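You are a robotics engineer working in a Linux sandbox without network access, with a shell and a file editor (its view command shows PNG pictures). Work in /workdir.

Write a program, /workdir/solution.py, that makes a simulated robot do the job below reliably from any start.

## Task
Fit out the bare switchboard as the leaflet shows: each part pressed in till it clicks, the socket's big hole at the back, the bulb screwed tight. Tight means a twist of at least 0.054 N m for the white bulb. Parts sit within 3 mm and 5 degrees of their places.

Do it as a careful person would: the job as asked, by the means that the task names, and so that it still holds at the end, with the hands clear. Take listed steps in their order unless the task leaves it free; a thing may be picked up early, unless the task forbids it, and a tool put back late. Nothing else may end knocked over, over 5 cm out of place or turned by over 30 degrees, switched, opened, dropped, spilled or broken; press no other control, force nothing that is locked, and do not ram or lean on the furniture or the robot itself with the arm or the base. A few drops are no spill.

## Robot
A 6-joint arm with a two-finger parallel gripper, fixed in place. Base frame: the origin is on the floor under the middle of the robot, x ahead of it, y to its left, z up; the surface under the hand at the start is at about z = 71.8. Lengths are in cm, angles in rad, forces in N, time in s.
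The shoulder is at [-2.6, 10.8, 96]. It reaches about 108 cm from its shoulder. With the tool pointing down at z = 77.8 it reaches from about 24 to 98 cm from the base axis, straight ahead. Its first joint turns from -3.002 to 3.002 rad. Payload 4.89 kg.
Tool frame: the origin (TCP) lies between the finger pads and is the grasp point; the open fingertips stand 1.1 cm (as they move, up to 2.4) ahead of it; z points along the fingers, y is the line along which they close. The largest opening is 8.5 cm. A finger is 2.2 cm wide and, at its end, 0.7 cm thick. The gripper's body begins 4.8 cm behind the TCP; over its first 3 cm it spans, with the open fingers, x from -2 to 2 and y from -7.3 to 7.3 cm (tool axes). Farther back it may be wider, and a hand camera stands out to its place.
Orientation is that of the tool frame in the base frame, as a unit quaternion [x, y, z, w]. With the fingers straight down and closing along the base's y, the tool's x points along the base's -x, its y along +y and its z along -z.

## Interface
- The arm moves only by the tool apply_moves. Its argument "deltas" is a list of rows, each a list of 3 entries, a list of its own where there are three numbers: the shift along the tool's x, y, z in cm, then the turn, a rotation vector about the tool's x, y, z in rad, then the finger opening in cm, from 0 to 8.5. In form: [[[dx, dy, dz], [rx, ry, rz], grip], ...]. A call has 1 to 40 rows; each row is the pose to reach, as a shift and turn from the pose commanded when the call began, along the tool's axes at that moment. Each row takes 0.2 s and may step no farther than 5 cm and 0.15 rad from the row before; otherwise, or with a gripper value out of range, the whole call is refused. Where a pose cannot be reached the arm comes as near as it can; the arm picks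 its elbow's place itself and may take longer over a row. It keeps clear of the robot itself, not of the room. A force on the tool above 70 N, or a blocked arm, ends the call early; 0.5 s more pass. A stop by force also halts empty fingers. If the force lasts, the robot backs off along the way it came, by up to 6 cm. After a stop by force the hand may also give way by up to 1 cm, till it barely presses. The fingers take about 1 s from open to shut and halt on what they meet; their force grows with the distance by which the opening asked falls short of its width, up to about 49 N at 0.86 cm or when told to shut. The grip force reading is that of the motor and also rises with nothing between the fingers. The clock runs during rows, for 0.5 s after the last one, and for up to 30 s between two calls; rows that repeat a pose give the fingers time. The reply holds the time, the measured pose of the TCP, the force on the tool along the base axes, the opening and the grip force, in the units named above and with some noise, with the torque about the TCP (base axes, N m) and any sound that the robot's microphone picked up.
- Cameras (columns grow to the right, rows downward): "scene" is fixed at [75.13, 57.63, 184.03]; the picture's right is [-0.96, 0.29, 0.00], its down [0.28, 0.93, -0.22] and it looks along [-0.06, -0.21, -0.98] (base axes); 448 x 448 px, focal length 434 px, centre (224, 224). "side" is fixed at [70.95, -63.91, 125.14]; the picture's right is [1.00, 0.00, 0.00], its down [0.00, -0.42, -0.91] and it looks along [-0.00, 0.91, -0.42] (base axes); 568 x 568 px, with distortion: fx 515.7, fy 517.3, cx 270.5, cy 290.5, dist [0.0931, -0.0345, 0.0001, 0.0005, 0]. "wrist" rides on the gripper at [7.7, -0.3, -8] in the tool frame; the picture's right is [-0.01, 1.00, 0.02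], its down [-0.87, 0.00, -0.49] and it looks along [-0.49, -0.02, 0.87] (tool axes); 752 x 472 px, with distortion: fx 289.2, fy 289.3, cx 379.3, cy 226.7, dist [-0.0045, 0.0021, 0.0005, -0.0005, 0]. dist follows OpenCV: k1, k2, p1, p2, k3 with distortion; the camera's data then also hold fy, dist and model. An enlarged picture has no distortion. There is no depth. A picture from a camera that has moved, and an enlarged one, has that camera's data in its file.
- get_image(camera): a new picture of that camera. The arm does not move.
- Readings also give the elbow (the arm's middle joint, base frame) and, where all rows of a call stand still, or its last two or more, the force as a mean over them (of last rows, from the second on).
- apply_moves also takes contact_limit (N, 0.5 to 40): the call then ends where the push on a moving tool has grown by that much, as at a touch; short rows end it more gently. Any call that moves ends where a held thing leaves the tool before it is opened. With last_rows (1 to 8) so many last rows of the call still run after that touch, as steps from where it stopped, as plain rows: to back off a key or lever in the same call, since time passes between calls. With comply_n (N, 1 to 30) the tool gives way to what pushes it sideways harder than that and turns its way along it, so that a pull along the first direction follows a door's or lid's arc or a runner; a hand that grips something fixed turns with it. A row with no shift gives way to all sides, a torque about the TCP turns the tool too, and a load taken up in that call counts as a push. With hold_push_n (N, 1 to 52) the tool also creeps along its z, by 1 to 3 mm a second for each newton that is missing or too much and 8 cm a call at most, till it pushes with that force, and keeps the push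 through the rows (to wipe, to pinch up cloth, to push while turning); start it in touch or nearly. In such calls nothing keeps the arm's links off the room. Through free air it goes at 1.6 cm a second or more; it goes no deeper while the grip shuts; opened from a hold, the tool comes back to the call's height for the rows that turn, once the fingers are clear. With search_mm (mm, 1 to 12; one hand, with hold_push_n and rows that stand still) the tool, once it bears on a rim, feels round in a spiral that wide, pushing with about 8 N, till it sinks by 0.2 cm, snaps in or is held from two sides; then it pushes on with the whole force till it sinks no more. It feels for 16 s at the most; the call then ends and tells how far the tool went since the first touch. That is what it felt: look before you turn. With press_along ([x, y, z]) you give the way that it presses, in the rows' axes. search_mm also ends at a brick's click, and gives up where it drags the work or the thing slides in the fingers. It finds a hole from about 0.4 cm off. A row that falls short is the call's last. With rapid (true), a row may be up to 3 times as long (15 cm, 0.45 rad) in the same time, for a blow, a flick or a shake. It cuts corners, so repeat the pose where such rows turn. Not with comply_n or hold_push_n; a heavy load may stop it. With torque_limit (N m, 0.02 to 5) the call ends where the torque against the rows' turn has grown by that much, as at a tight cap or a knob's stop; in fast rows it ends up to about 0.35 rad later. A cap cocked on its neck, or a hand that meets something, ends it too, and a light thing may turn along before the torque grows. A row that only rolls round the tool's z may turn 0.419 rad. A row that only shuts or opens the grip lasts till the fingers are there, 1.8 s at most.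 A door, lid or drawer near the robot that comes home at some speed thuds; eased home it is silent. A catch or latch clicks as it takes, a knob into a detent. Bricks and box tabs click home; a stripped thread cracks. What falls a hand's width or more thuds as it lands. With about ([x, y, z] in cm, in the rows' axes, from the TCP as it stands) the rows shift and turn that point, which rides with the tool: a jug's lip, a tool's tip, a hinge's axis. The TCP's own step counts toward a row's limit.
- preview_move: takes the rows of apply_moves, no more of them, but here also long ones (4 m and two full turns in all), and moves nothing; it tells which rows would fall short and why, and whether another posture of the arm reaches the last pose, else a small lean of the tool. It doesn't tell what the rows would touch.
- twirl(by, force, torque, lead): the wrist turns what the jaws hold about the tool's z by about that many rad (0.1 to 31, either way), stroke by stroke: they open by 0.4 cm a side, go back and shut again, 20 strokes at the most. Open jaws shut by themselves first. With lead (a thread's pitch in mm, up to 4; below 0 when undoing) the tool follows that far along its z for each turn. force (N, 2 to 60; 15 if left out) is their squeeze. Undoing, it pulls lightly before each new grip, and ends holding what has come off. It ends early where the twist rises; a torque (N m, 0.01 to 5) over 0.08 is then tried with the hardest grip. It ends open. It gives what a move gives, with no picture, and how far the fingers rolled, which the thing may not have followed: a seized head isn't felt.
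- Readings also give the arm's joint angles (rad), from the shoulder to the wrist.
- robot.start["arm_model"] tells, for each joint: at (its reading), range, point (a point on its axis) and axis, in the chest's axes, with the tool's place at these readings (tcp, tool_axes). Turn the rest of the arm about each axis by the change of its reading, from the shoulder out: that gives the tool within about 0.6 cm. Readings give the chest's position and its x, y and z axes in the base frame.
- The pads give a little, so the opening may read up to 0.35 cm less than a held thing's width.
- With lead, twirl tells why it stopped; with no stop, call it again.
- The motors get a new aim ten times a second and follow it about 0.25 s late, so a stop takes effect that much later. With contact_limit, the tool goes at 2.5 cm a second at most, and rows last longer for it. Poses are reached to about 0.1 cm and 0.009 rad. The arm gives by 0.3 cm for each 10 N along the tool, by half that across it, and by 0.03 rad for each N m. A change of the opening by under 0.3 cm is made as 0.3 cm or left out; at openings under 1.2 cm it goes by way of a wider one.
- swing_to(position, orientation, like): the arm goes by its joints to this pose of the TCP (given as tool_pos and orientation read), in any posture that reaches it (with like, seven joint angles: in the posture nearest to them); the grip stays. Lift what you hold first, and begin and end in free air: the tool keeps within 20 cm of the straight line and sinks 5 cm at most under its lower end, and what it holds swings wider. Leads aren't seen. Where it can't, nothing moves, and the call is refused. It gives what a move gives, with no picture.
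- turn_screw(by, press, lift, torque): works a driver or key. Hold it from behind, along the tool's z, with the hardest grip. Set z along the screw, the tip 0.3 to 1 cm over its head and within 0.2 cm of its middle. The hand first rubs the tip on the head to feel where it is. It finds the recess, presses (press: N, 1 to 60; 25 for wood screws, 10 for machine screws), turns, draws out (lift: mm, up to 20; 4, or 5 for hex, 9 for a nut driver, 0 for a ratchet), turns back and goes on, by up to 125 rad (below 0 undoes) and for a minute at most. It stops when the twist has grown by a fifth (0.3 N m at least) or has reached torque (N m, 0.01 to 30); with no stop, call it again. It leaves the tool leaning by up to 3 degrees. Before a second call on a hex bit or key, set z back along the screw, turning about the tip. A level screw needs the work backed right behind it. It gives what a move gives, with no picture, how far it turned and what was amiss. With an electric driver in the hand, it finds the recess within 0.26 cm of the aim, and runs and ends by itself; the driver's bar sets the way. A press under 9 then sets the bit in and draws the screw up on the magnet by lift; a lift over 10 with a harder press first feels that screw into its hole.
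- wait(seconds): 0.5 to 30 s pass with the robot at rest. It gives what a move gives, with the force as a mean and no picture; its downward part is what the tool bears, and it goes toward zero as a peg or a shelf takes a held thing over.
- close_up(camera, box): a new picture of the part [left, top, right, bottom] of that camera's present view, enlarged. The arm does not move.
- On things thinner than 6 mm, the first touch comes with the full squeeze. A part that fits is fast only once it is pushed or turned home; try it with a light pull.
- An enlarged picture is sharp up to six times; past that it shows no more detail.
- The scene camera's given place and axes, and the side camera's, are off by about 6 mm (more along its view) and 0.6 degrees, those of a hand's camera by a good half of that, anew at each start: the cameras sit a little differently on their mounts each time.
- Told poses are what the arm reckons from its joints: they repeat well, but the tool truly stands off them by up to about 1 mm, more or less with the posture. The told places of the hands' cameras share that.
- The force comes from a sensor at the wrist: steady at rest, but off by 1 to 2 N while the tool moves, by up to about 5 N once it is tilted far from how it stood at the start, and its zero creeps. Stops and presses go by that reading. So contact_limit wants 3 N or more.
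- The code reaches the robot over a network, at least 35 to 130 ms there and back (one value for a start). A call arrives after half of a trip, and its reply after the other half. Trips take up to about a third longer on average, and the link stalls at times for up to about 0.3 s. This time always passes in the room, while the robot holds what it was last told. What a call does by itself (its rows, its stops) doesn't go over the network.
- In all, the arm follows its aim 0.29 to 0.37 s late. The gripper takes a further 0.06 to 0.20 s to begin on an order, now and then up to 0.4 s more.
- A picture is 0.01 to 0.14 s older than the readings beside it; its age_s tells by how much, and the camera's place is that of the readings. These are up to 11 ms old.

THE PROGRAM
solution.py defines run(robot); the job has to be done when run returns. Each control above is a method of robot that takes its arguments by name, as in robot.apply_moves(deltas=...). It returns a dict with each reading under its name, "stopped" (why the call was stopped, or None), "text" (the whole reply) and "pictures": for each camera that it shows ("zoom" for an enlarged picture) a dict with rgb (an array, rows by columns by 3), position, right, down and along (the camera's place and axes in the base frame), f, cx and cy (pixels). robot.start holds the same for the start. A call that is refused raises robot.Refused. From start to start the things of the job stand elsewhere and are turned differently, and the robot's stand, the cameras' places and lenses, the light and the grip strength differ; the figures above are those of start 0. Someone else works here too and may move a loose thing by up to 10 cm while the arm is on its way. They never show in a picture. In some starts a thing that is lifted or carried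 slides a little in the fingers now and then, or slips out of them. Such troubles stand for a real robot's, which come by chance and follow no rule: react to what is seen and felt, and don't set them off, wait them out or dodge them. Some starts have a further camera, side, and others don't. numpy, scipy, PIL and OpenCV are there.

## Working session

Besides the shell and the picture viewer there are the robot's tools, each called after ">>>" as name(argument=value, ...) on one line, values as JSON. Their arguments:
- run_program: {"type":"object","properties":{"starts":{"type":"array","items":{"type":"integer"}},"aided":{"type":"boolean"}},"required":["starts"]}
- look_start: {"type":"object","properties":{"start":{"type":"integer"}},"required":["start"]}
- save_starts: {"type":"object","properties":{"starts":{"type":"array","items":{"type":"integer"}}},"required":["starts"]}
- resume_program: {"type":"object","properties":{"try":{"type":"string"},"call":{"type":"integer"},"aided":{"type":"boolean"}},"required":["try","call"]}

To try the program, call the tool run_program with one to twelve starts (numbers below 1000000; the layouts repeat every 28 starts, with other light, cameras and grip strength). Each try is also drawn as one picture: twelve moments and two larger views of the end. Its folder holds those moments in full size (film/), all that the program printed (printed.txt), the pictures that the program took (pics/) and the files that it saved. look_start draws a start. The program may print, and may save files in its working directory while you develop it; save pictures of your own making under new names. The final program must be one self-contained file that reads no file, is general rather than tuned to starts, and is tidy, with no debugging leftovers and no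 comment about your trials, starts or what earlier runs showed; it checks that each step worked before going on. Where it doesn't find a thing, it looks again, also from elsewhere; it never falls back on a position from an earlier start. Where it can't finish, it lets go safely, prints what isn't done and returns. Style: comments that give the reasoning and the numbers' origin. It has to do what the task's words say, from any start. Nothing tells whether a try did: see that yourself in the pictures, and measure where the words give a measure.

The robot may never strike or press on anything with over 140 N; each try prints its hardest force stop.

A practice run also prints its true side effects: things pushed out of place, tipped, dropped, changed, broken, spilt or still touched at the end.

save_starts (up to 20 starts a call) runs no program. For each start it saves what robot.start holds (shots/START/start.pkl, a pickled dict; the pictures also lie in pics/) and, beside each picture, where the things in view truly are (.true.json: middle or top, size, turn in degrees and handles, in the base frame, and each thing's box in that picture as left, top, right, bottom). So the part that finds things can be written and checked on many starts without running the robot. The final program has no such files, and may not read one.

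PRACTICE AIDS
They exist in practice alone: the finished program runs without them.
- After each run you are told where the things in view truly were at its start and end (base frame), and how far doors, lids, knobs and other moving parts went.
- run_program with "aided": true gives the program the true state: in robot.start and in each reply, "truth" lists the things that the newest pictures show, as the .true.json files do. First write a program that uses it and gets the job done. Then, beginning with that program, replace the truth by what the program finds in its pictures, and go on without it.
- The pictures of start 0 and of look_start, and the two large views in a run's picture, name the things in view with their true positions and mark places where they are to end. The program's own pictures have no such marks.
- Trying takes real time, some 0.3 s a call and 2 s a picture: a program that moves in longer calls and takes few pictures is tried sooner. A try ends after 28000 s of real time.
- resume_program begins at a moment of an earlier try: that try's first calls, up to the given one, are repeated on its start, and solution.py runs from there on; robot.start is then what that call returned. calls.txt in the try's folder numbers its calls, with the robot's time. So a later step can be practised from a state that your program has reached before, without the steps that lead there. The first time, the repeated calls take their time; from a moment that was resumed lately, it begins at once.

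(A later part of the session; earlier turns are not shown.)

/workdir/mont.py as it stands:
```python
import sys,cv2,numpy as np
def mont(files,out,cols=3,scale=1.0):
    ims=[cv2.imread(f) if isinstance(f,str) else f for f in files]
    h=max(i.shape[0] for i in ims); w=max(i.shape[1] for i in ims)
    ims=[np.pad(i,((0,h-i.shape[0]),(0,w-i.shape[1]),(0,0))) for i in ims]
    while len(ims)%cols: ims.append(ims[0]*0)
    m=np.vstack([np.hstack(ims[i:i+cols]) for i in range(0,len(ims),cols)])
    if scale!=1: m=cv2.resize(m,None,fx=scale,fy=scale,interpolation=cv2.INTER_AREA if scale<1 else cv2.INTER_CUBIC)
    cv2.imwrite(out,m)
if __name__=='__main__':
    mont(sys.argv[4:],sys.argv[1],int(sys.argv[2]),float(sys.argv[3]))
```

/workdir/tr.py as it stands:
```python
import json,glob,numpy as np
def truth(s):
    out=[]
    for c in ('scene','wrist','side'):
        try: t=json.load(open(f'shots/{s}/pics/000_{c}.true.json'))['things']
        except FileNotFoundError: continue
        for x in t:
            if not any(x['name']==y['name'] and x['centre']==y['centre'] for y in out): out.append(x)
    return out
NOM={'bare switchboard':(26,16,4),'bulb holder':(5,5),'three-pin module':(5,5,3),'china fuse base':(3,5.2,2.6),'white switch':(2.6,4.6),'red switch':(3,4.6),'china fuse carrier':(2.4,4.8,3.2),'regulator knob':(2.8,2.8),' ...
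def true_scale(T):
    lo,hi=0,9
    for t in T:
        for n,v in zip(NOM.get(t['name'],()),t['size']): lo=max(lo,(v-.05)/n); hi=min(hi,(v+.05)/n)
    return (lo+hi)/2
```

```bash
cd /workdir; cat src/70_job*; 
```

```text
# ------------------------------------------------------------------ the job


class Job(Bench):
    """The handling of the parts."""

    # Push fits take 5 to 45 N. The push is raised only till the click, and each step relieves the sideways load.
    PUSHES = (20, 28, 32, 36, 40, 45, 52)
    TWIST = 0.075  # N m: well over the 0.054 asked for, and under the 0.08 from which twirl grips its hardest
    HEAVY = 2.7  # N: no part weighs over 1.5, while raising the tray's edge takes 4
    THREAD = 0.4  # how far over its seat the bulb meets the thread
    SEAT_LEAN, REST_LEAN = 3.5, 1.0  # cost for each rad that the tool leans when it fits a part, or sets it down

    def __init__(self, robot):
        super().__init__(robot)
        self.last_seen = None  # where the part that is to be fitted next was last
        self.fast = False  # whether that part was heard to click in or, if it is the bulb, felt to be tight
        self.doubts = set()  # the STEPS whose parts look seated without that proof
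        self.slid = np.zeros(3)  # how far the robot itself has moved the board

    # ---- where parts go

    def seats(self, part):
        """The Targets at which the part looks the same in its seat. Pushed 6 mm in, it stays there by itself."""
        turns = part.kind["folds"] or 24
        home = self.board @ pose(place=np.multiply(STEPS[len(self.fitted)][1], self.scale))
        slack = 0 if part.name == "bulb" else part.kind["depth"] * self.scale - 0.6
        return [Target(home @ pose(turn(Z * 2 * np.pi * i / turns)), 0, slack) for i in range(turns)]

    def nearest_seat(self, part):
        seat = min((target.pose for target in self.seats(part)), key=lambda T: norm(T[:3, 0] - part.pose[:3, 0]))
        if part.kind["folds"] == 0:
            return pose(turn_onto(part.pose[:3, 2], Z) @ part.pose[:3, :3], seat[:3, 3])
        return seat

    def free_spots(self, part, ground):
        """(place, cost) of the freest spots on the tray. A hand that leans far has more room beside an edge,
        so two of those follow at a higher cost, unless the part can roll."""
        spots = apply(self.tray, grid(np.arange(-14, 14.1, 1), np.arange(-9.8, 10, 0.7), [TRAY_TOP]) * self.scale)
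        gaps = ground.gaps(spots[:, None, None] + [circle(radius, 0) for radius in np.arange(0, 6.1, 0.5)],
                           ground.exact)
        free, flat = (np.cumprod(good.all(2), 1).sum(1) * 0.5 - 0.5 for good in (gaps > -0.1, abs(gaps) < 0.1))
        too_far = np.maximum(0, norm((spots - self.arm.base)[:, :2], axis=1) - 72)  # for the hand to lean every way
        worth = free + 0.7 * np.minimum(flat, 4) - 0.1 * too_far
        at_edge = worth + 8 * gaps[:, 8].clip(0).mean(1)
        chosen = []
        for order, count, extra in ((worth, 5, 0), (at_edge, 2 * bool(part.kind["folds"]), 0.3)):
            group = []
            for i in np.argsort(-order):
                if (flat[i] >= 2 and free[i] > 0.8 * part.shape.radius
                        and all(norm(spots[i] - spot) > 4.5 for spot, _ in group)):
                    group.append((spots[i], extra + 0.2 * (worth.max() - worth[i])))
            chosen += group[:count]
        return chosen

    def rests(self, part, ground, ups, slack=0.15):
        """Targets on the tray with one of these axes up. A lying part had best have its foot away from the robot."""
        targets = []
        for (spot, cost), up, yaw in itertools.product(self.free_spots(part, ground), ups,
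                                                       np.radians(range(0, 360, 15))):
            R = self.tray[:3, :3] @ turn(Z * yaw) @ turn_onto(up, Z)
            T = pose(R, spot - np.r_[(R @ part.shape.middle)[:2], (part.shape.corners @ R[2]).min()])
            corners = apply(T, part.shape.corners)
            feet = corners[corners[:, 2] < spot[2] + 0.05]
            if ground.gaps(feet[:, None] + circle(0.4, 0, n=4), ground.exact).max() < 0.2:
                targets.append(Target(T, 0.8 + cost + (0 if up is Z else 5 + 2 * R[:, 2] @ -self.inward(spot)), slack))
        return targets

    # ---- gripping and letting go

    def holding(self):
        return self.arm.width > 0.6 and self.arm.state["grasp_force"] > 4

    def require_hold(self):
        if not self.holding():
            raise Trouble(f"the {self.held.name} has slipped out of the fingers")

    def last_look(self, part, view, rise=0.02):
        """The part as the hand sees it from just above; someone may have moved it while the arm was on its way."""
        others = obstacles(other for other in self.loose if other is not part) + [(self.assembly, self.board)]
        seen = part.refit([view], (0.3, 0.15, 0.1), others, slack=(0.01, 0.01, 0.03, 0.15, 0.15, rise))
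        note("    last look", seen.score, seen.middle - part.middle)
        if seen.score < 0.35:
            raise Trouble(f"the {part.name} is no longer where it was")
        return seen

    def take_hold(self, part, plan):
        arm, grasp, part.pose = self.arm, plan.grasp, plan.frame
        arm.opening = WIDE_OPEN
        self.travel(shifted(part.pose @ grasp.pose, 4 * Z))
        seen = self.last_look(part, self.zoom(part.middle, 4.5))
        T = seen.pose @ grasp.pose
        arm.opening = plan.opening
        arm.follow([shifted(T, 4 * Z)] * 3)
        if arm.move(T, 0.5, contact_limit=5) and arm.pose[2, 3] - T[2, 3] > 0.2:
            self.felt += [apply(arm.pose, (0, side * (plan.opening / 2 + PAD_THICKNESS), tip_reach(plan.opening)))
                          for side in (1, -1)]
            raise Trouble(f"the hand met something over the {part.name}")
        # The glass gets a light grip of about 25 N: 2 mm more than the pads can give. All else gets the hardest,
        # so that it doesn't slide when pressed in.
        arm.jaws(grasp.width - 0.55 if part.name == "bulb" else 0)
        note("    grip", grasp.width, arm.width, arm.state["grasp_force"], arm.force)
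        if not self.holding() or abs(arm.width - grasp.width) > 0.45:
            arm.jaws(plan.opening)
            raise Trouble(f"the fingers did not close on the {part.name} as they should")
        self.held = seen.at(shifted(inverse(grasp.pose), (inverse(arm.pose) @ T)[:3, 3] * [1, 0, 1]))
        self.fast, self.felt = False, []
        self.loose.remove(part)
        self.picked.append(part.middle)

    def pick(self, part, plan):
        self.take_hold(part, plan)
        arm, start = self.arm, self.arm.aim
        arm.rise(1.6, 0.5)
        if self.laden(start):
            arm.move(start, 0.3)
            return self.pry()
        arm.rise(2.4, 1.0)
        self.require_hold()

    def laden(self, tared):
        """Whether more than a part hangs on the hand. The sensor errs along the way that the tool's z has swung
        since the pose at which it was tared, so only the force across that way counts."""
        swing = self.arm.aim[:3, 2] - tared[:3, 2]
        up = Z if norm(swing) < 0.1 else unit(Z - unit(swing) * unit(swing)[2])
        if self.arm.force @ up < 1 - self.HEAVY:
            self.arm.stay(3)  # in motion, the reading is off by 1 to 2 N
        note("    weight", self.arm.force @ up)
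        return self.arm.force @ up < -self.HEAVY

    def pry(self):
        """Lever a part out that is wedged in the tray. Tipped over its edge toward the tray's middle,
        it presses the tray on the table instead of lifting it."""
        arm, start, ground = self.arm, self.arm.aim, self.ground()
        part = self.held.at(start @ self.held.pose)
        inward = unit((self.tray[:3, 3] - part.middle) * [1, 1, 0])
        if abs(start[:3, 1] @ inward) < 0.6:  # about the closing axis, it might merely turn between the pads
            plan = Planner(arm, ground, closing=inward).plan(part, self.seats(part), self.SEAT_LEAN)
            if plan:
                return self.pick(self.let_go(), plan)
        ways = [unit(side * axis * [1, 1, 0]) for axis in part.pose[:3, :3].T for side in (1, -1) if abs(axis[2]) < 0.7]
        way = max(ways, key=lambda way: way @ inward)
        corners, hand = apply(part.pose, part.shape.corners), np.vstack(hand_points(round(arm.width, 1)))
        gaps = ground.gaps(corners, ground.exact)
        pivot = max(corners[gaps < max(0, gaps.min()) + 0.35], key=lambda corner: corner @ way)
        # A pin 1 cm long is out after about 0.9 rad. Aiming 4 mm low, the arm bears down with about 8 N meanwhile.
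        arc = [shifted(turned(start, np.cross(Z, way) * angle, pivot), -Z * min(0.4, 2 * angle))
               for angle in np.linspace(0, 1, 44)]
        clear = itertools.takewhile(lambda T: arm.joints(T, least_bend=0.15) is not None
                                    and ground.gaps(apply(T, hand), ground.tight).min() > -0.5, arc)
        arm.follow(list(clear), contact_limit=25)
        note("    pried", lean(arm.pose), arm.force, arm.width, arm.state["stopped"])
        self.require_hold()
        tipped = arm.aim
        arm.rise(1.5, 0.5)
        if self.laden(start):
            arm.move(tipped, 0.3)
            arm.move(start, 0.2, contact_limit=20)  # let go under strain, it would spring away
            self.let_go()
            raise Trouble(f"the {part.name} is stuck")
        arm.rise(5, 1.0)
        self.locate_tray()
        self.require_hold()

    def measure_held(self):
        """See how the part sits in the fingers. It can slide along the pads and turn about the closing axis."""
        self.require_hold()
        held = self.held
        view = self.eyes.zoom(apply(self.arm.pose, held.middle), held.shape.radius + 0.8)
        tool = self.eyes.tool(view)

        def fit(guess, slack):
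            T = fit_pose(held.shape, tool @ guess, [view], (0.4, 0.25, 0.15, 0.08, 0.05),
                         slack=slack, axes=tool[:3, :3])
            part = held.at(inverse(tool) @ T)
            # Of fits that the edges bear out equally, the one that asks for the least sliding is the likeliest.
            part.score = (edge_share(held.shape, T, [view], 0.05, least=1.5 * held.shape.radius)
                          - 0.1 * norm(part.middle - held.middle)
                          - 0.3 * norm(turn_vector(part.pose @ inverse(held.pose))))
            return part

        # One view hardly tells pitch and distance, so these are kept as they were unless the part has plainly slid.
        best = fit(held.pose, (0.01, 0.01, 0.02, 0.08, 0.1, 0.06))
        first = best.score  # DEV
        if best.score < 0.6 or norm((best.middle - held.middle)[::2]) > 0.13:
            down = -unit(tool[2, :3] * [1, 0, 1])
            slid = ranked([fit(shifted(held.pose, far * down), (0.01, 0.01, 0.02, 0.15, 0.1, 0.15))
                           for far in np.arange(0.2, 2.6, 0.25)]
                          + [fit(shifted(turned(held.pose, Y * pitch, 1.6 * Z), (x, 0, z)),
                                 (0.01, 0.05, 0.02, 0.4, 0.1, 0.4))
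                             for x, z, pitch in grid((-0.6, 0, 0.6), (-0.6, 0, 0.6), (-0.3, 0, 0.3))])[0]
            best = slid if slid.score > best.score + (0.1 if best.score < 0.6 else -0.02) else best
        if best.score < 0.5:  # held by its very edge, it can hang askew in any way
            askew = fit(best.pose, (0.2, 0.2, 0.2, 1, 1, 1))
            best = askew if askew.score > best.score + 0.15 else best
        note("    held", first, best.score, best.middle - held.middle, np.degrees(turn_vector(best.pose @ inverse(held.pose))).round(1))
        if best.score > 0.3:
            self.held = best

    def let_go(self):
        """Open just enough, and rise. The part is noted as lying where the hand left it."""
        arm, part = self.arm, self.held.at(self.arm.pose @ self.held.pose)
        arm.ease()
        arm.jaws(arm.width + 0.7)
        self.held, self.last_seen = None, part.middle
        self.loose.append(part)
        arm.rise(2, 0.7)
        arm.rise(3)
        return part

    def set_down(self):
        """Put the held part on the tray, upright if this grip allows, so that it can be gripped anew."""
        self.measure_held()
        ground, hold = self.ground(), inverse(self.held.pose)
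        for ups, slack in (([Z] * (self.held.name != "bulb") + flanks(self.held.name), 0.15), ([-hold[:3, 2]], 2.0)):
            targets = self.rests(self.held, ground, ups, slack)
            _, target = Planner(self.arm, ground).place(hold, self.arm.width, targets, self.REST_LEAN)
            if target:
                break
        else:
            raise Trouble(f"there is no way to set the {self.held.name} down")
        self.travel(shifted(target.pose @ hold, 4 * Z))
        self.measure_held()
        self.arm.move(shifted(target.pose @ inverse(self.held.pose), 0.6 * Z), 0.5, contact_limit=5)
        if not self.arm.state["stopped"]:
            self.arm.move(shifted(self.arm.aim, -1.4 * Z), 0.12, contact_limit=3.5)
        note("    set down", (inverse(target.pose) @ self.arm.pose @ self.held.pose)[:3, 3], np.degrees(tilt(target.pose)), np.degrees(lean(self.arm.pose)))
        self.let_go()

    # ---- fitting

    def push_home(self, height):
        """Push ever harder till the click. height() tells how far the part still stands over its seat."""
        clicks = self.arm.clicks
        for force in self.PUSHES:
            self.arm.push(force, relieve=True)
            note("    push", force, height(), self.arm.force, self.arm.state["stopped"])
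            if self.arm.clicks > clicks or self.held and height() < -0.15:  # home, or sliding in the fingers
                break
        self.arm.ease()

    def insert(self):
        """Bring the held part into its seat, and press it home if the fingers have room to follow it."""
        arm, name, depth = self.arm, self.held.name, self.held.kind["depth"] * self.scale
        self.measure_held()
        ground, hold = self.ground(), inverse(self.held.pose)
        _, target = Planner(arm, ground).place(hold, arm.width, self.seats(self.held), self.SEAT_LEAN)
        if target is None:
            return self.set_down()
        seat = inverse(self.board) @ target.pose
        self.travel(shifted(target.pose @ hold, 4 * Z))

        def aim():
            """Part and board are measured from one posture, so the errors of the arm and the mount cancel."""
            self.measure_held()
            self.require_board()
            return self.board @ seat @ inverse(self.held.pose)

        def height():
            return arm.pose[2, 3] - home[2, 3]

        for spiral in (3, 4, 6):  # mm
            home = aim()
            if arm.move(shifted(home, (depth + 0.3) * Z), 0.5, contact_limit=5):
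                raise Trouble(f"the {name} met something on its way to the seat")
            arm.stay()
            arm.tare()
            arm.move(shifted(home, (arm.aim - arm.pose)[:3, 3] * [0.5, 0.5, 0]), 0.2, contact_limit=5)
            self.require_hold()
            note("    touch", height(), (arm.pose - home)[:2, 3], np.degrees(lean(home)))
            # On the rim it doesn't yield to a push at all; where it only binds in the hole, it sinks on.
< truncated lines 272-335 >
... = self.over_seat(part, seat, z * self.scale, opening * self.scale, axis, leans=(0, 0.15, -0.15))
        arm.move(shifted(home, 2 * Z), 0.5, contact_limit=5)
        arm.move(home, 0.25, contact_limit=5)
        self.push_home(lambda: arm.pose[2, 3] - home[2, 3])
        note("    pressed", arm.opening, arm.width)
        if opening:  # the push folds the pads inward by 2 mm each; pinching a rocker, they would pull the part out
            arm.jaws(arm.opening + 1)
        arm.rise(1, 0.5)
        arm.rise(3)
        arm.jaws(5)

    def press_popped(self):
        """Press each fitted part in again that was heard to come out of its catch. The topmost one takes any
        under it along, and the one that is being fitted gets pressed anyway."""
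        count, covered = len(self.fitted), [GOES_ON.get(part.name) for part in self.fitted] + ["bulb"]
        steps = [i for i, (name, _) in enumerate(STEPS[:count + 1]) if name not in covered]
        for _ in range(3):
            if self.arm.pops:
                place, clicks = self.arm.pops[0], self.arm.clicks
                step = min(reversed(steps), key=lambda i: round(norm((self.on_board(STEPS[i][1]) - place)[:2]), 1))
                if step < count:
                    part = self.fitted[step].at(self.board @ self.fitted[step].pose)
                    self.press(part, part.pose)
                    self.doubts = self.doubts - {step} if self.arm.clicks > clicks else self.doubts | {step}
                self.arm.pops = [other for other in self.arm.pops if other is not place]

    def screw(self, part):
        """Screw in the bulb that stands in its holder. True once it stays put against the twist asked for."""
        arm, (_, width, middle, _) = self.arm, part.kind["grips"][0]
        opening = width * self.scale + 1.8
        z = (middle[2] - 1.1) * self.scale
        home = self.over_seat(part, self.nearest_seat(part), z, opening, sweep=np.arange(-2, 2.1, 0.5))
        if arm.move(shifted(home, self.THREAD * Z), 0.5, contact_limit=5):
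            raise Trouble("the hand met something over the bulb")
        tight = False
        for _ in range(6):
            reply = arm.call("twirl", by=10, force=20, torque=self.TWIST, lead=2.5)
            note("    twirl", reply["stopped"], reply["fingers rolled"], (arm.pose - home)[:3, 3])
            tight = "torque asked" in (reply["stopped"] or "") and reply["fingers rolled"] < 0.15
            if tight:
                break
        arm.jaws(opening)
        arm.rise(5.5, 1.0)
        return tight

    def seated(self, part):
        """Whether two fresh views show the part in its seat, to within 2 mm and 3 degrees. A part that is fast
        can't be short of its seat, so there the views, which may err by 3 mm in height, get twice the leeway."""
        seat = inverse(self.board) @ self.nearest_seat(part)
        self.arm.opening = WIDE_OPEN
        views = [self.look(part.middle, 7, side) for side in (0.35, -0.35)]
        if not self.check_board(*views):
            self.locate_board()
            views = [self.look(apply(self.board @ seat, part.shape.middle), 7, side) for side in (0.35, -0.35)]
        others = [(self.assembly, self.board)]
        guesses = [part.at(shifted(self.board @ seat, up * Z)) for up in (0, 0.4, 0.8)]
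        seen = ranked([guess.refit(views, (0.3, 0.15, 0.1), others, slack=(0.01, 0.01, 0.05, 1, 1, 1))
                       for guess in guesses])[0]
        off = inverse(self.board @ seat) @ seen.pose
        note("    seated", seen.score, off[:3, 3], turn_vector(off))
        part.pose = seen.pose
        misfit = max(norm(apply(off, part.shape.middle) - part.shape.middle) / 0.22, tilt(off) / 0.05)
        return seen.score > 0.3 and misfit < (2 if self.fast else 1)

    # ---- moving the board

    def slide_board(self, way):
        """Slide the board by the wall between two empty front holes, or else by a part fitted there."""
        arm, planner = self.arm, Planner(self.arm, self.ground())
        if len(self.fitted) < 6:
            width, wall = 3.46 * self.scale, np.multiply((-2.35, -4, -1.1), self.scale)  # left of the regulator's hole
            tools = [self.board @ pose(turn(Z * yaw) @ DOWN @ turn(Y * angle), wall) @ pose(place=-tip_reach(width) * Z)
                     for yaw in (np.pi / 2, -np.pi / 2) for angle in (0, 0.2, -0.2, 0.4, -0.4)]
            handles = [(2 * lean(T), T, width) for T in tools]
        else:
            part = self.fitted[5:7][-1]
            tools = [(self.board @ part.pose @ grasp.pose, grasp)
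                     for grasp in grasps(part.name, self.scale) if lean(grasp.pose) < 0.7]
            handles = [(2 * lean(T) + grasp.cost, T, grasp.width)
                       for T, grasp in tools if planner.ground.hand_gap(T, grasp.width + 0.8) > 0.1]
        cost, T, width = min(((cost + planner.strain(T) + planner.strain(shifted(T, way)), T, width)
                              for cost, T, width in handles),
                             key=lambda item: item[0], default=(np.inf, None, 0))
        if cost == np.inf:
            raise NoWay("the switchboard can't be gripped")
        handle = inverse(self.board) @ T
        arm.opening = width + 0.8
        self.travel(shifted(T, 4 * Z))
        self.require_board()
        if arm.move(self.board @ handle, 0.5, contact_limit=5):
            raise Trouble("the hand met something over the switchboard")
        arm.jaws(0)
        start = arm.pose[:3, 3]
        arm.move(shifted(arm.aim, way), 0.4, contact_limit=25)
        note("    slid", way, arm.pose[:3, 3] - start, arm.force, arm.state["stopped"])
        arm.follow([shifted(arm.aim, (arm.pose - arm.aim)[:3, 3])] * 2)  # let the arm unwind before the fingers open
        moved = (arm.pose[:3, 3] - start) * [1, 1, 0]
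        self.board, self.slid = shifted(self.board, moved), self.slid + moved
        arm.jaws(width + 0.8)
        arm.rise(5, 1.0)
        self.locate_board()

    def bring_within_reach(self):
        """The bulb can only be screwed from straight above. If a seat is too far for that, draw the board nearer
        by the shortest way that brushes nothing."""
        tops = self.on_board([(x, y, 12.5 if name == "bulb" else 8) for name, (x, y, _) in STEPS[len(self.fitted):]])

        def within(way, bend):
            return all(self.arm.joints(pose(DOWN, top + way), least_bend=bend) is not None for top in tops)

        if within(0, 0.25):
            return
        ground, ways = self.ground(with_board=False), []
        rim = self.on_board([point for point, _, _ in along_outline(oblong(26.6, 16.6, 0.2 - BOARD_HEIGHT), 0.5)])
        for angle in np.radians(range(-50, 51, 10)):
            direction = turn(Z * angle) @ self.inward(self.board[:3, 3])
            way = next((direction * far for far in np.arange(1, 22, 0.5) if within(direction * far, 0.38)), None)
            if way is not None:
                brushed = sum((ground.gaps(rim + way * share, ground.tight) < 0).sum() for share in (0.33, 0.67, 1))
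                ways.append((norm(way) + 0.3 * brushed, way))
        if not ways:
            raise Trouble("the switchboard is out of reach")
        self.slide_board(min(ways, key=lambda item: item[0])[1])

    # ---- the steps

    def make_room(self, part):
        """No grasp is free: set the nearest neighbour aside that can be gripped."""
        for other in sorted(self.loose, key=lambda other: norm(other.middle - part.middle))[1:4]:
            ground = self.ground(other)
            targets = [target for target in self.rests(other, ground, [Z] + flanks(other.name))
                       if norm(target.pose[:3, 3] - part.middle) > 9]
            plan = Planner(self.arm, ground).plan(other, targets, self.REST_LEAN)
            if plan and norm(other.middle - part.middle) < 9:
                self.pick(other, plan)
                self.clutter.append(other.middle)  # so that it isn't put back there
                self.set_down()
                self.last_seen = part.middle
                return
        raise Trouble(f"there is no way to grip the {part.name}")

    def choose(self, part):
        """(Plan, whether it leads straight to the seat). A part that lies awkwardly is first stood up on the tray."""
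        ground = self.ground(part)
        planner = Planner(self.arm, ground)
        # The bulb's cap finds the wide bore at any lean of the tool, and the bulb doesn't stand safely by itself.
        direct = planner.plan(part, self.seats(part), self.REST_LEAN if part.name == "bulb" else self.SEAT_LEAN)
        if direct and (tilt(part.pose) < 0.6 or part.name == "bulb"):
            return direct, True
        if part.name == "bulb" or tilt(part.pose) < 0.3:
            goals, ups = self.seats(part), flanks(part.name) if part.name == "bulb" else [Z]
        else:
            goals, ups = self.rests(part, ground, [Z]), flanks(part.name)
            detour = planner.plan(part, goals, self.REST_LEAN, direct.cost if direct else 7.5)
            if detour or direct:
                return detour or direct, not detour
        # It can't be brought to any of these goals from where it is: put it first in a place and way from which it can.
        between = [target.pose for target in self.rests(part, ground, ups)]
        onward = Planner(self.arm, ground, margin=0.12).plans(part, between, goals, self.REST_LEAN, 8, within=1.2)
        return planner.plan(part, [Target(plan.frame, plan.cost, 0.15) for plan in onward], self.REST_LEAN, 18), False

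    def make_fast(self, part, clicks):
        """Finish and check a part that stands in its seat; clicks is their count from before it was put there.
        One that looks seated but gave no proof of being fast is tried a second time."""
        step = len(self.fitted)
        if part.name == "bulb":
            self.fast = self.screw(part)
        else:
            if self.arm.clicks == clicks and not self.fast and part.name not in SHORT_CATCH:
                part = self.push_by_grip(part)
            if self.arm.clicks == clicks:
                self.press(part, self.nearest_seat(part))
            self.fast = (self.fast or self.arm.clicks > clicks) and not self.arm.pops
        if not self.seated(part):
            raise Trouble(f"the {part.name} is not home yet")
        if self.fast:
            self.doubts.discard(step)
        elif step not in self.doubts:
            self.doubts.add(step)
            raise Trouble(f"the {part.name} may not be fast yet")
        self.loose.remove(part)
        self.fitted.append(part.at(inverse(self.board) @ self.nearest_seat(part)))

    def advance(self, name):
        """Take the next part one move nearer to being fitted. True once it is."""
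        clicks = self.arm.clicks
        if self.held:
            part = self.insert() if self.held.name == name else self.set_down()
        else:
            self.press_popped()
            self.bring_within_reach()
            clicks = self.arm.clicks
            self.arm.opening = WIDE_OPEN
            part = self.find(name, self.last_seen)
            self.last_seen, off = part.middle, inverse(self.nearest_seat(part)) @ part.pose
            if (norm(off[:2, 3]) > 0.4 or off[2, 3] > part.kind["depth"] * self.scale - 0.15
                    or norm(turn_vector(off)) > 0.2):  # it does not stand in its seat yet
                plan, direct = self.choose(part)
                if plan is None and (self.clutter or self.felt):  # both are guesses, and the hand feels its way
                    self.clutter, self.felt = [], []
                    plan, direct = self.choose(part)
                if plan is None:
                    return self.make_room(part)
                note("    plan", direct, plan.cost, np.degrees([lean(part.pose @ plan.grasp.pose), lean(plan.target.pose @ plan.grasp.pose)]), plan.grasp.width, plan.opening)
                self.pick(part, plan)
                part = self.insert() if direct else self.set_down()
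        if part:
            self.make_fast(part, clicks)
        return part is not None

    def recover(self, keep):
        """Get clear after a mishap and take stock. A part still in the fingers is kept there or set down."""
        arm = self.arm
        arm.stay()
        if self.held and not self.holding():
            self.held, self.last_seen = None, arm.pose[:3, 3]
        if abs(arm.force[2]) > 8:
            arm.ease()
        arm.rise(max(0.5, self.table + 16 - arm.pose[2, 3]), 1.5)
        self.locate_board()
        if self.held and not keep:
            self.set_down()

    def fit_next(self):
        name, troubles = self.wanted()[0], 0
        self.last_seen, self.fast = self.tray[:3, 3], False
        note("==", name, self.arm.state["time"], time.process_time())
        mishap = False
        for _ in range(14):
            try:
                if mishap:
                    self.recover(keep=troubles % 3 > 0)
                mishap = False
                if self.advance(name):
                    return
            except Lost:
                raise
            except (Trouble, self.arm.robot.Refused) as trouble:
                print(f"Trying again: {trouble}.")
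                mishap, troubles = True, troubles + 1
        raise Trouble(f"the {name} could not be fitted")

    def put_board_back(self):
        """Slide the board back to where it stood, or as nearly as the arm reaches."""
        for share in (1, 1, 0.85, 0.7, 0.55):
            try:
                if norm(self.slid) > 2.5:
                    with contextlib.suppress(NoWay):
                        self.slide_board(-share * self.slid)
            except Trouble as trouble:
                print(f"Trying again: {trouble}.")
                self.recover(keep=False)

    def leave(self):
        """End with empty fingers, drawn back from the work."""
        if self.held:
            self.recover(keep=False)
        self.put_board_back()
        self.press_popped()
        self.arm.rise(max(0.5, self.table + 25 - self.arm.pose[2, 3]))
        if self.fitted:
            self.go_to_any([self.post(self.bearing(self.arm.pose[:3, 3]))])

    def undone(self):
        return ([f"the {name} is not fitted" for name in self.wanted()]
                + [f"the {STEPS[i][0]} may not be fast" for i in sorted(self.doubts) if i < len(self.fitted)]
                + ["a part has come out of its catch"] * bool(self.arm.pops))


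def run(robot):
    job = Job(robot)
    try:
        job.look_round()
        job.survey()
        while job.wanted():
            job.fit_next()
    except (Trouble, robot.Refused) as trouble:
        print(f"Giving up: {trouble}.")
    try:
        job.leave()
    except (Trouble, robot.Refused) as trouble:
        print(f"Could not tidy up: {trouble}.")
    undone = "; ".join(job.undone())
    print(f"Not done: {undone}." if undone else "Each part has clicked in, and the bulb is tight.")
```

```bash
cd /workdir; sed -n 268,340p src/70_job.py
```

```text
            arm.move(shifted(home, (arm.aim - arm.pose)[:3, 3] * [0.5, 0.5, 0]), 0.2, contact_limit=5)
            self.require_hold()
            note("    touch", height(), (arm.pose - home)[:2, 3], np.degrees(lean(home)))
            # On the rim it doesn't yield to a push at all; where it only binds in the hole, it sinks on.
            entered = max(depth - 0.3, height() - 0.08)
            if height() > entered:
                arm.push(9)
                note("    light push", height())
            if height() > entered:
                arm.push(10, search_mm=spiral)
                entered = max(depth - 0.3, entered - 0.12)
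                note("    search", height(), (arm.pose - home)[:2, 3], arm.state["stopped"])
            self.require_hold()
            if height() < min(entered, depth):
                break
            arm.ease()
            arm.rise(1.5, 0.7)
            arm.stay()
        else:
            raise Trouble(f"the {name} does not enter its seat")
        short = -ground.hand_gap(home, arm.width)
        if name == "bulb":
            if height() > self.THREAD + 0.25:
                arm.push(6)
        elif short < 0.1:
            self.push_home(height)
        else:
            arm.push(12)
        return self.let_go()

    def push_by_grip(self, part):
        """Grip a part that stands in its seat anew, so high up that the fingers can follow it, and push it home.
        As it clicks in, the wound-up arm shoots after it: a grip cushions that blow, while fingertips do not."""
        planner, seat = Planner(self.arm, self.ground(part), margin=0.12), self.nearest_seat(part)
        plans = [plan for frame in frames(part.at(seat))
                 for plan in planner.plans(part, [frame], [Target(frame, 0, 0)], self.SEAT_LEAN, 8)]
        if not plans:
            return part
        plan = min(plans, key=lambda plan: plan.cost)
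        self.take_hold(part, plan._replace(frame=shifted(plan.frame, Z * (part.pose - seat)[2, 3])))
        self.push_home(lambda: (self.arm.pose @ self.held.pose - seat)[2, 3])
        return self.let_go()

    def over_seat(self, part, seat, z, opening, axis=None, leans=(0,), sweep=(0,)):
        """Go over a part that stands in its seat. Returns the tool pose with the fingertips at z of the seated part."""
        planner = Planner(self.arm, self.ground(part))
        yaws = np.radians(range(0, 360, 15)) if axis is None else heading(axis) + np.array([-0.5, 0.5]) * np.pi
        tools = [seat @ pose(turn(Z * yaw) @ DOWN @ turn(Y * angle), z * Z) @ pose(place=-tip_reach(opening) * Z)
                 for yaw in yaws for angle in leans]

        def cost(T):
            blocked = sum(planner.ground.hand_gap(T @ pose(turn(Z * roll)), opening) < -0.2 for roll in sweep)
            return planner.strain(T) + 3 * lean(T) + 10 * blocked

        T = min(tools, key=cost)
        if cost(T) >= 10 * (len(sweep) // 2 + 1):
            raise Trouble(f"the hand can't get at the {part.name} in its seat")
        on_board = inverse(self.board) @ T
        self.arm.opening = opening
        self.travel(shifted(T, 4 * Z))
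        self.arm.stay()
        self.last_look(part, self.require_board(), rise=0.3)
        return self.board @ on_board

    def press(self, part, seat):
        """Press a part that stands in its seat home with the fingertips."""
        arm, (axis, opening, z) = self.arm, part.kind["press"]
        home = self.over_seat(part, seat, z * self.scale, opening * self.scale, axis, leans=(0, 0.15, -0.15))
        arm.move(shifted(home, 2 * Z), 0.5, contact_limit=5)
        arm.move(home, 0.25, contact_limit=5)
        self.push_home(lambda: arm.pose[2, 3] - home[2, 3])
        note("    pressed", arm.opening, arm.width)
        if opening:  # the push folds the pads inward by 2 mm each; pinching a rocker, they would pull the part out
```

```bash
cd /workdir; cat src/40_arm.py src/45_ground.py src/42_eyes.py
```

```text
# ------------------------------------------------------------------ the arm


class Arm:
    """Absolute moves on top of the robot's relative rows, and the kinematics of its elbow-up posture."""

    ROW_SHIFT, ROW_TURN = 4.5, 0.135  # a row may step 5 cm and 0.15 rad

    def __init__(self, robot):
        self.robot, self.state, self.opening = robot, robot.start, WIDE_OPEN
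        self.aim, self.zero, self.clicks = self.pose, np.zeros(3), 0
        self.pops = []  # where the hand was when a part was heard to come out of its catch
        model = robot.start["arm_model"]
        point, axis = np.array(model["point"]), np.array(model["axis"])
        self.base = point[0] + robot.start["chest position"]
        self.limits = np.array(model["range"]) + [0.06, -0.06]
        self.limits[1, 0] = -0.2  # leaning back any farther, the upper arm can meet the mast on the stand
        self.limits[2] = 0  # the readings list a joint that this arm lacks
        self.upper, self.fore = (norm(np.cross(point[i + 1] - point[i], axis[1])) for i in (2, 3))
        self.aside = (point[5] - point[0]) @ axis[1]
        self.wrist = abs((point[6] - point[5]) @ axis[5])
        self.hand = (model["tcp"] - point[5]) @ axis[6]

    @property
    def pose(self):
        return pose(Rotation.from_quat(self.state["orientation"]).as_matrix(), self.state["tool_pos"])

    @property
    def width(self):
        return self.state["grip_width"]

    @property
    def force(self):
        return np.array(self.state.get("mean force", self.state["contact_force"])) - self.zero

    def tare(self):
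        """The force's zero creeps, and changes with the tool's tilt; call this at rest in free air."""
        self.zero = self.zero + self.force

    def joints(self, T, strict=True, least_bend=0.3):
        """The joint angles for a tool pose; None if it is out of reach, unless the nearest ones are asked for.
        An elbow bent by less than 0.3 rad gains under 1 cm of reach, and follows poorly."""
        wrist = T[:3, 3] - self.hand * T[:3, 2] - self.base
        pan = heading(wrist) - np.arcsin(min(1, self.aside / norm(wrist[:2])))
        out, side = np.array([np.cos(pan), np.sin(pan), 0]), np.array([-np.sin(pan), np.cos(pan), 0])
        link = unit(np.cross(T[:3, 2], side))
        far, up = (wrist - self.wrist * link) @ out, (wrist - self.wrist * link)[2]
        cosine = (far ** 2 + up ** 2 - self.upper ** 2 - self.fore ** 2) / (2 * self.upper * self.fore)
        bend = np.arccos(np.clip(cosine, -1, 1))
        lift = np.arctan2(far, up) - np.arctan2(self.fore * np.sin(bend), self.upper + self.fore * np.cos(bend))
        q = np.array([pan, lift, 0, bend, lift + bend + np.arctan2(link[2], link @ out),
                      np.arccos(np.clip(T[:3, 2] @ side, -1, 1)), np.arctan2(link @ T[:3, 1], -link @ T[:3, 0])])
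        within = (q >= self.limits[:, 0]).all() and (q <= self.limits[:, 1]).all()
        # With the hand near the wrist's own axis, small turns of the tool need large ones of the joints.
        return q if not strict or (within and bend > least_bend and np.sin(q[5]) > 0.45) else None

    def orientation(self, q):
        out, side = np.array([np.cos(q[0]), np.sin(q[0]), 0]), np.array([-np.sin(q[0]), np.cos(q[0]), 0])
        rise = q[4] - q[1] - q[3]
        link = np.cos(rise) * out + np.sin(rise) * Z
        z = np.cross(side, link) * np.sin(q[5]) + side * np.cos(q[5])
        return np.column_stack([-link, np.cross(link, z), z]) @ turn(Z * q[6])

    def links(self, T):
        """Points along the axes of the wrist and the forearm, which are all within 6 cm of their axes."""
        q = self.joints(T, strict=False)
        out, side = np.array([np.cos(q[0]), np.sin(q[0]), 0]), np.array([-np.sin(q[0]), np.cos(q[0]), 0])
        third = T[:3, 3] - self.hand * T[:3, 2]
        second = third - self.wrist * unit(np.cross(T[:3, 2], side))
        first = second - self.aside * side
        elbow = self.base + self.upper * (np.sin(q[1]) * out + np.cos(q[1]) * Z)
        return np.vstack([np.linspace(a, b, n)
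                          for a, b, n in ((third, second, 3), (second, first, 4), (first, elbow, 8))])

    def line(self, A, B, step=ROW_SHIFT):
        """Rows from A to B: the TCP goes straight, and the tool turns the way that its joints allow."""
        qa, qb = self.joints(A, strict=False), self.joints(B, strict=False)
        turns = [self.orientation(q) for q in np.linspace(qa, qb, 9)]
        angle = 8 * max(norm(turn_vector(a.T @ b)) for a, b in zip(turns, turns[1:]))
        n = int(max(norm(B[:3, 3] - A[:3, 3]) / step, angle / self.ROW_TURN)) + 1
        return [pose(self.orientation(qa + (qb - qa) * t), A[:3, 3] + (B - A)[:3, 3] * t)
                for t in np.arange(1, n) / n] + [B]

    def call(self, name, **arguments):
        self.state = getattr(self.robot, name)(**arguments)
        if "out of reach" in self.state["text"] and not self.state["stopped"]:
            self.state["stopped"] = "out of reach"
        self.aim = self.pose
        sounds = " ".join(line for line in self.state["text"].splitlines() if line.startswith("heard"))
        if "snap" in sounds or "click" in sounds:
            self.clicks += 1
            self.pops = [place for place in self.pops if norm((place - self.aim[:3, 3])[:2]) > 3.5]
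        if "pop" in sounds:
            self.pops.append(self.aim[:3, 3])
        if sounds: note("   ", sounds, self.state["time"])  # DEV
        return self.state

    def follow(self, poses, **options):
        """Go through the poses. Returns why the robot stopped, or None."""
        for i in range(0, len(poses), 22):  # 22 rows turn by less than pi, so their rotation vectors stay smooth
            start, goal = self.aim, poses[i:i + 22][-1]
            steps = [inverse(start) @ T for T in poses[i:i + 22]]
            rows = [[T[:3, 3].round(4).tolist(), turn_vector(T).round(5).tolist(), self.opening] for T in steps]
            if self.call("apply_moves", deltas=rows, **options)["stopped"] or "hold_push_n" in options:
                break
            # Rows count from the pose last commanded, which is not told. Unloaded, the tool stays within a
            # millimetre of it, so the measured pose slowly corrects the one reckoned here.
            off = np.r_[turn_vector(self.pose @ inverse(goal)), (self.pose - goal)[:3, 3]]
            share = 0 if norm(self.force) > 4 else 1 if norm(off[3:]) > 0.25 or norm(off[:3]) > 0.025 else 0.2
            self.aim = shifted(turned(goal, share * off[:3], goal[:3, 3]), share * off[3:])
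        return self.state["stopped"]

    def move(self, T, step=ROW_SHIFT, **options):
        return self.follow(self.line(self.aim, T, step), **options)

    def stay(self, rows=2, **options):
        return self.follow([self.aim] * rows, **options)

    def jaws(self, opening):
        self.opening = float(np.clip(opening, 0, WIDE_OPEN))
        self.stay()

    def rise(self, height, step=2.0):
        """Go straight up; at full stretch, come a little nearer to the robot on the way."""
        inward = unit((self.base - self.aim[:3, 3]) * [1, 1, 0])
        goals = [shifted(self.aim, height * Z + back * inward) for back in (0, 0.3, 0.6, 1.2, 2.5)]
        return self.move(next((T for T in goals if self.joints(T, least_bend=0.15) is not None), goals[-1]), step)

    def push(self, force, relieve=False, **options):
        """Press straight down, whichever way the tool leans. Under that load the arm also bends sideways and
        jams the part; to relieve that, the tool gives way by the 0.15 mm that each newton across it stands for."""
        if tilt(self.aim) < np.pi - 0.05:
            options["press_along"] = (-self.aim[2, :3]).round(4).tolist()
        return self.follow([shifted(self.aim, relieve * self.force * [0.015, 0.015, 0])] * 5,
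                           hold_push_n=force, **options)

    def ease(self):
        """Take the load off after a push: the arm is wound up by 1 cm for each 20 N."""
        for _ in range(5):
            if abs(self.force[2]) < 2.5:
                break
            self.follow([shifted(self.aim, Z * self.force[2] / 24)] * 3)
        self.aim = self.pose


# ------------------------------------------------------------------ what is in the way


class Ground:
    """The height of everything on the table, as a map. What is clear of it can also be reached from above."""

    CELL, HALF = 0.15, 480

    def __init__(self, middle, solids, known):
        """solids are the corners of convex things; known are points round the part of the counter that was seen."""
        self.origin = middle[:2] - self.HALF * self.CELL
        outside = np.ones((2 * self.HALF,) * 2, np.uint8)
        cv2.fillConvexPoly(outside, cv2.convexHull(self.cells(known, clip=False).astype(np.int32)), 0)
        # Behind the work stand jars and a stove, which are not mapped: the ground there is taken to rise steeply.
        beyond = cv2.distanceTransform(outside, cv2.DIST_L2, 3) * self.CELL
        self.exact = (middle[2] + np.clip(2.5 * (beyond - 3), 0, 12.5)).astype(np.float32)
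        for corners in solids:
            self.add(corners)
        self.tight = cv2.dilate(self.exact, np.ones((3, 3)))  # grown sideways by 1.5 mm
        self.wide = cv2.dilate(self.exact, cv2.getStructuringElement(cv2.MORPH_ELLIPSE, (11, 11)))  # by 7.5 mm
        self.roomy = cv2.dilate(self.wide, np.ones((19, 19)))  # by over 2 cm, as fast moves cut corners

    def cells(self, points, clip=True):
        cells = np.rint((points[..., :2] - self.origin) / self.CELL).astype(int)
        return np.clip(cells, 0, 2 * self.HALF - 1) if clip else cells

    def add(self, corners):
        planes = np.unique(ConvexHull(corners).equations.round(5), axis=0)
        (x0, y0), (x1, y1) = self.cells(corners).min(0), self.cells(corners).max(0) + 1
        flat = np.dstack(np.meshgrid(np.arange(x0, x1), np.arange(y0, y1))) * self.CELL + self.origin
        up = planes[:, 2] >= 0
        bound = -(flat @ planes[:, :2].T + planes[:, 3]) / np.where(up, np.maximum(planes[:, 2], 1e-7), planes[:, 2])
        top, bottom = bound[..., up].min(2), bound[..., ~up].max(2)
        window = self.exact[y0:y1, x0:x1]
        window[...] = np.where(top >= bottom, np.maximum(window, top), window)

    def level(self, points):
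        return points[..., 2] - self.gaps(points, self.exact)

    def gaps(self, points, heights):
        cells = self.cells(points)
        return points[..., 2] - heights[cells[..., 1], cells[..., 0]]

    def hand_gap(self, T, opening):
        """How far the hand could sink before it comes too near to something; the fingers may come nearer."""
        fingers, rest = hand_points(round(opening, 1))
        return min(self.gaps(apply(T, fingers), self.tight).min() - 0.1,
                   self.gaps(apply(T, rest), self.wide).min() - 0.35)

    def arm_gap(self, links):
        skin = links[:, None] + 6 * unit(grid((-1, 0, 1), (-1, 0, 1), (-1, 0)))
        return self.gaps(skin, self.wide).min()


# ------------------------------------------------------------------ the cameras


class Eyes:
    """Takes pictures as Views. mount is how the hand camera truly sits, against its told place;
    cast is the tint of its enlarged pictures."""

    def __init__(self, robot, arm):
        self.robot, self.arm, self.mount, self.cast = robot, arm, np.eye(4), 1.0
        self.lens = robot.get_image(camera="wrist")["pictures"]["wrist"]
        self.bracket = inverse(arm.pose) @ camera_pose(self.lens)
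        # The clear field lies between the picture's top edge and the fingertips; angles are from the tool's z.
        place, along = self.bracket[:3, 3], self.bracket[:3, 2]
        top = np.arctan2(-along[0], along[2]) - np.arctan(self.lens["cy"] / self.lens["f"])
        tips = np.arctan2(place[0] - PAD_WIDTH / 2, tip_reach(WIDE_OPEN) - place[2])
        self.field_middle, self.field_half = (tips + top) / 2, (tips - top) / 2

    def scene(self):
        return View(self.robot.get_image(camera="scene")["pictures"]["scene"])

    def wide(self):
        return self.from_hand(self.robot.get_image(camera="wrist")["pictures"]["wrist"])

    def zoom(self, point, radius):
        """An enlarged picture that shows radius above and below the point, and 1.6 times that to the sides."""
        lens, local = self.lens, apply(inverse(self.arm.pose @ self.bracket @ self.mount), point)
        size, depth = np.array(lens["rgb"].shape[1::-1]), max(local[2], 3)
        half = size * np.clip(radius * lens["f"] / depth / size[1], 1 / 12, 1 / 2)
        middle = np.clip([lens["cx"], lens["cy"]] + lens["f"] * local[:2] / depth, half, size - half)
        corners = [int(edge) for edge in (*(middle - half), *(middle + half))]
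        return self.from_hand(self.robot.close_up(camera="wrist", box=corners)["pictures"]["zoom"])

    def from_hand(self, picture):
        view = View(picture, self.mount, self.cast)
        for low, high in hand_boxes(np.clip(self.arm.width, 0, WIDE_OPEN))[:12]:
            view.cover(apply(self.tool(view), grid(*zip(low - 0.08, high + 0.08))))
        return view

    def tool(self, view):
        """The tool's pose when a view was taken, finer than the rounded readings tell it."""
        return view.told @ inverse(self.bracket)

    def vantage(self, point, distance, yaw, lean=0.0, side=0.0):
        """The tool pose that has a point in the clear field, side rad off its middle, with the tool leaning out."""
        R = turn(Z * yaw) @ DOWN @ turn(-Y * lean)
        sight = unit(np.array([-np.tan(self.field_middle), np.tan(side), 1]))
        return pose(R, point - R @ (sight * distance + self.bracket[:3, 3]))
```

```bash
cd /workdir; cat lg; cat lib.py; cut -c1-200 runs/024_start259/log.txt | tail -60; tail -30 runs/024_start259/calls.txt
```

```text
#!/bin/sh
# lg run pattern n
grep -A$3 -m1 "$2" runs/$1/log.txt | sed 's/  */ /g; s/; the commanded.*//; s/np.float64//g; s/\x27//g' | cut -c1-${4:-130}
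import glob,pickle,sys,time,json
for _f in sorted(glob.glob('/workdir/src/*.py')): exec(compile(open(_f).read(),_f,'exec'))
from mont import mont
from tr import truth,true_scale
np.set_printoptions(precision=2,suppress=True,linewidth=200)
cv2.setNumThreads(1)
TN={'three-pin module':'socket','china fuse base':'fuse base','fan regulator':'regulator','china fuse carrier':'fuse carrier','regulator knob':'knob','blue adaptor':'adaptor','white bulb':'bulb'}
def draw(sh,T,v,im=None,col=(0,255,0)):
    im=v.rgb[...,::-1].copy() if im is None else im
    idx,_=sh.edges_seen(apply(inverse(T),v.eye)); d=sh.tangent[idx]*sh.length[idx,None]*.3
    for a,b in zip(v.project(apply(T,sh.point[idx]-d)),v.project(apply(T,sh.point[idx]+d))): cv2.line(im,tuple((a*16).astype(int)),tuple((b*16).astype(int)),col,1,cv2.LINE_AA,4)
    return im
class Fake:
    def __init__(s,start): s.start=start
def shot(s): return pickle.load(open(f'/workdir/shots/{s}/start.pkl','rb'))
def load(run):
    d=pickle.load(open(glob.glob(f'/workdir/runs/{run}')[-1]+'/data.pkl','rb'))
    for p in d['pics']: p['rgb']=cv2.imdecode(p['rgb'],1)
    return d
def hview(d,i):
    p=d['pics'][i]; v=View(p,d['mount']); tool=v.told@inverse(d['bracket'])
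    for lo,hi in hand_boxes(np.clip(p['grip'],0,8.5))[:12]: v.cover(apply(tool,grid(*zip(lo-.08,hi+.08))))
    return v
def shade(v): return (v.rgb[...,::-1]*(.55+.45*v.free[...,None])+(1-v.free[...,None])*[60,0,0]).astype('u1').copy()
def rpic(run,n):
    f=glob.glob(f'/workdir/runs/{run}/pics/{n:03d}_*.png')[-1]; p=json.load(open(f[:-3]+'json')); p['rgb']=cv2.imread(f)[...,::-1]; return p
def callpics(run):
    """call number -> picture number"""
    d=glob.glob(f'/workdir/runs/{run}')[-1]
    cs=[(int(l.split()[0]),float(l.split()[1])) for l in open(d+'/calls.txt') if 'close_up' in l or 'get_image' in l]
    ps=sorted(int(f.split('/')[-1].split('_')[0]) for f in glob.glob(d+'/pics/*.png')); ps=[p for p in ps if p]
    return [(c,t,p) for (c,t),p in zip(cs,ps)]
import re
def rig(run):
    d=glob.glob(f'/workdir/runs/{run}')[-1]; s=shot(int(run.split('start')[1])); a=Arm(Fake(s)); br=inverse(a.pose)@camera_pose(s['pictures']['wrist'])
    L=open(d+'/printed.txt').read(); x=np.array(re.findall(r'calibration \[(.*?)\]',L)[-1].split(),float); t=float(re.search(r'touch (\S+)',L).group(1))
    return br,shifted(pose(turn(x[4:7]),x[7:10]),-t*br[2,:3])
def snaps(run): return pickle.load(open(f'/workdir/runs/{run}/snaps.pkl','rb'))
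def jobat(run,call):
    d=snaps(run)[call]; j=Job.__new__(Job); j.arm=Arm(Fake(shot(0))); j.eyes=Eyes.__new__(Eyes); j.eyes.bracket=d['bracket']; j.eyes.arm=j.arm; restore(j,d); j.arm.state=dict(j.arm.state,grip_width=d['width']); return j
def viewat(run,call):
    return jobat(run,call).eyes.from_hand(rpic(run,[p for c,t,p in callpics(run) if c==call][0]))
def say(*a): sys.stdout.write(' '.join(str(round(float(i),2) if isinstance(i,(float,np.floating)) else i) for i in a)+'\n')
def reinspect(run,calls,radius=11,lost=None):
    """replay an inspect; returns job, views, found"""
    j=jobat(run,calls[0]); vs=[viewat(run,c) for c in calls]; it=iter(vs); j.look=lambda *a,**k:next(it)
    return j,vs,j.inspect(vs[0].on_level(vs[0].size/2,j.table+2),radius,lost)
def crop(im,v,p,r=4):
    c=v.project(p); h=r*v.density(p); M=np.array([[200/h,0,200-c[0]*200/h],[0,200/h,200-c[1]*200/h]]); return cv2.warpAffine(im,M,(400,400),flags=cv2.INTER_CUBIC)
107     heard: snap 222.6
107     push 32 0.04 [-5.04 -0.97 28.56] None
117     board 0.78 [ 0.   -0.02 -0.  ]
117     seated 0.89 [ 0.01 -0.01 -0.  ] [ 0.  0. -0.]
117 == socket 233.7 66.94
121     seen [('socket', 0.9, 0), ('regulator', 0.87, 0)] 10
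121     plan True 0.01 [0. 0.] 5.26 6.46
123     last look 0.96 [-0.04 -0.    0.  ]
126     grip 5.26 5.25 54.2 [-0.02  0.09  0.55]
127     weight -0.56
129     held 0.93 0.93 [0.02 0.03 0.  ] [ 0. -0. -0.]
132     held 0.9 0.9 [ 0.01  0.   -0.01] [-0.  0. -0.]
133     board 0.96 [-0.08 -0.01 -0.  ]
136     touch 1.11 [-0.02 -0.03] 0.02
137     push 20 0.51 [-2.91 -0.91 12.95] None
138     heard: snap 269.8
138     push 28 -0.01 [-5.83 -1.99 23.3 ] None
144 !! Trying again: no place to look from.
148     board 0.87 [ 0.01  0.02 -0.  ]
152     seen [('socket', 0.69, 0)] 11
152 !! Trying again: no clear way there.
156     board 0.86 [-0.01  0.02 -0.  ]
160     seen [('socket', 0.74, 0)] 12
160 !! Trying again: no clear way there.
164     board 0.84 [-0.   -0.03 -0.  ]
168     seen [('socket', 0.83, 0)] 12
168 !! Trying again: no clear way there.
172     board 0.86 [-0.    0.02 -0.  ]
176     seen [('socket', 0.86, 0)] 12
176 !! Trying again: no clear way there.
180     board 0.85 [ 0.04 -0.02  0.  ]
184     seen [('socket', 0.83, 0)] 12
184 !! Trying again: no clear way there.
188     board 0.85 [-0.04  0.01 -0.  ]
192     seen [('socket', 0.76, 0)] 12
192 !! Trying again: no clear way there.
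196     board 0.85 [ 0.02  0.01 -0.  ]
200     seen [('socket', 0.85, 0)] 12
200 !! Trying again: no clear way there.
204     board 0.86 [-0.02 -0.   -0.  ]
208     seen [('socket', 0.84, 0)] 12
208 !! Trying again: no clear way there.
212     board 0.85 [ 0.  0. -0.]
216     seen [('socket', 0.81, 0)] 12
216 !! Trying again: no clear way there.
220     board 0.85 [ 0.   -0.01 -0.  ]
224     seen [('socket', 0.77, 0)] 12
224 !! Trying again: no clear way there.
228     board 0.86 [ 0.01 -0.   -0.  ]
232     seen [('socket', 0.83, 0)] 12
232 !! Trying again: no clear way there.
236     board 0.86 [ 0.01 -0.02 -0.  ]
240     seen [('socket', 0.81, 0)] 12
240 !! Trying again: no clear way there.
244     board 0.87 [-0.02  0.03  0.  ]
248     seen [('socket', 0.82, 0)] 11
248 !! Trying again: no clear way there.
248 !! Giving up: the socket could not be fitted.
250 !! Not done: the socket is not fitted; the fuse base is not fitted; the pilot lamp is not fitted; the white switch is not fitted; the white switch is not fitted; the regulator is not fitted; the r
250 end 141.32
221 453.8 s apply_moves
222 453.9 s close_up
223 458.1 s apply_moves
224 458.2 s close_up
225 465.7 s apply_moves
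226 466.8 s apply_moves
227 468.6 s apply_moves
228 468.7 s close_up
229 472.8 s apply_moves
230 472.8 s close_up
231 477.1 s apply_moves
232 477.1 s close_up
233 484.9 s apply_moves
234 486.0 s apply_moves
235 487.8 s apply_moves
236 487.8 s close_up
237 491.9 s apply_moves
238 492.0 s close_up
239 496.3 s apply_moves
240 496.3 s close_up
241 504.1 s apply_moves
242 505.2 s apply_moves
243 507.0 s apply_moves
244 507.0 s close_up
245 510.9 s apply_moves
246 510.9 s close_up
247 515.2 s apply_moves
248 515.2 s close_up
249 520.3 s apply_moves
250 523.3 s apply_moves
```

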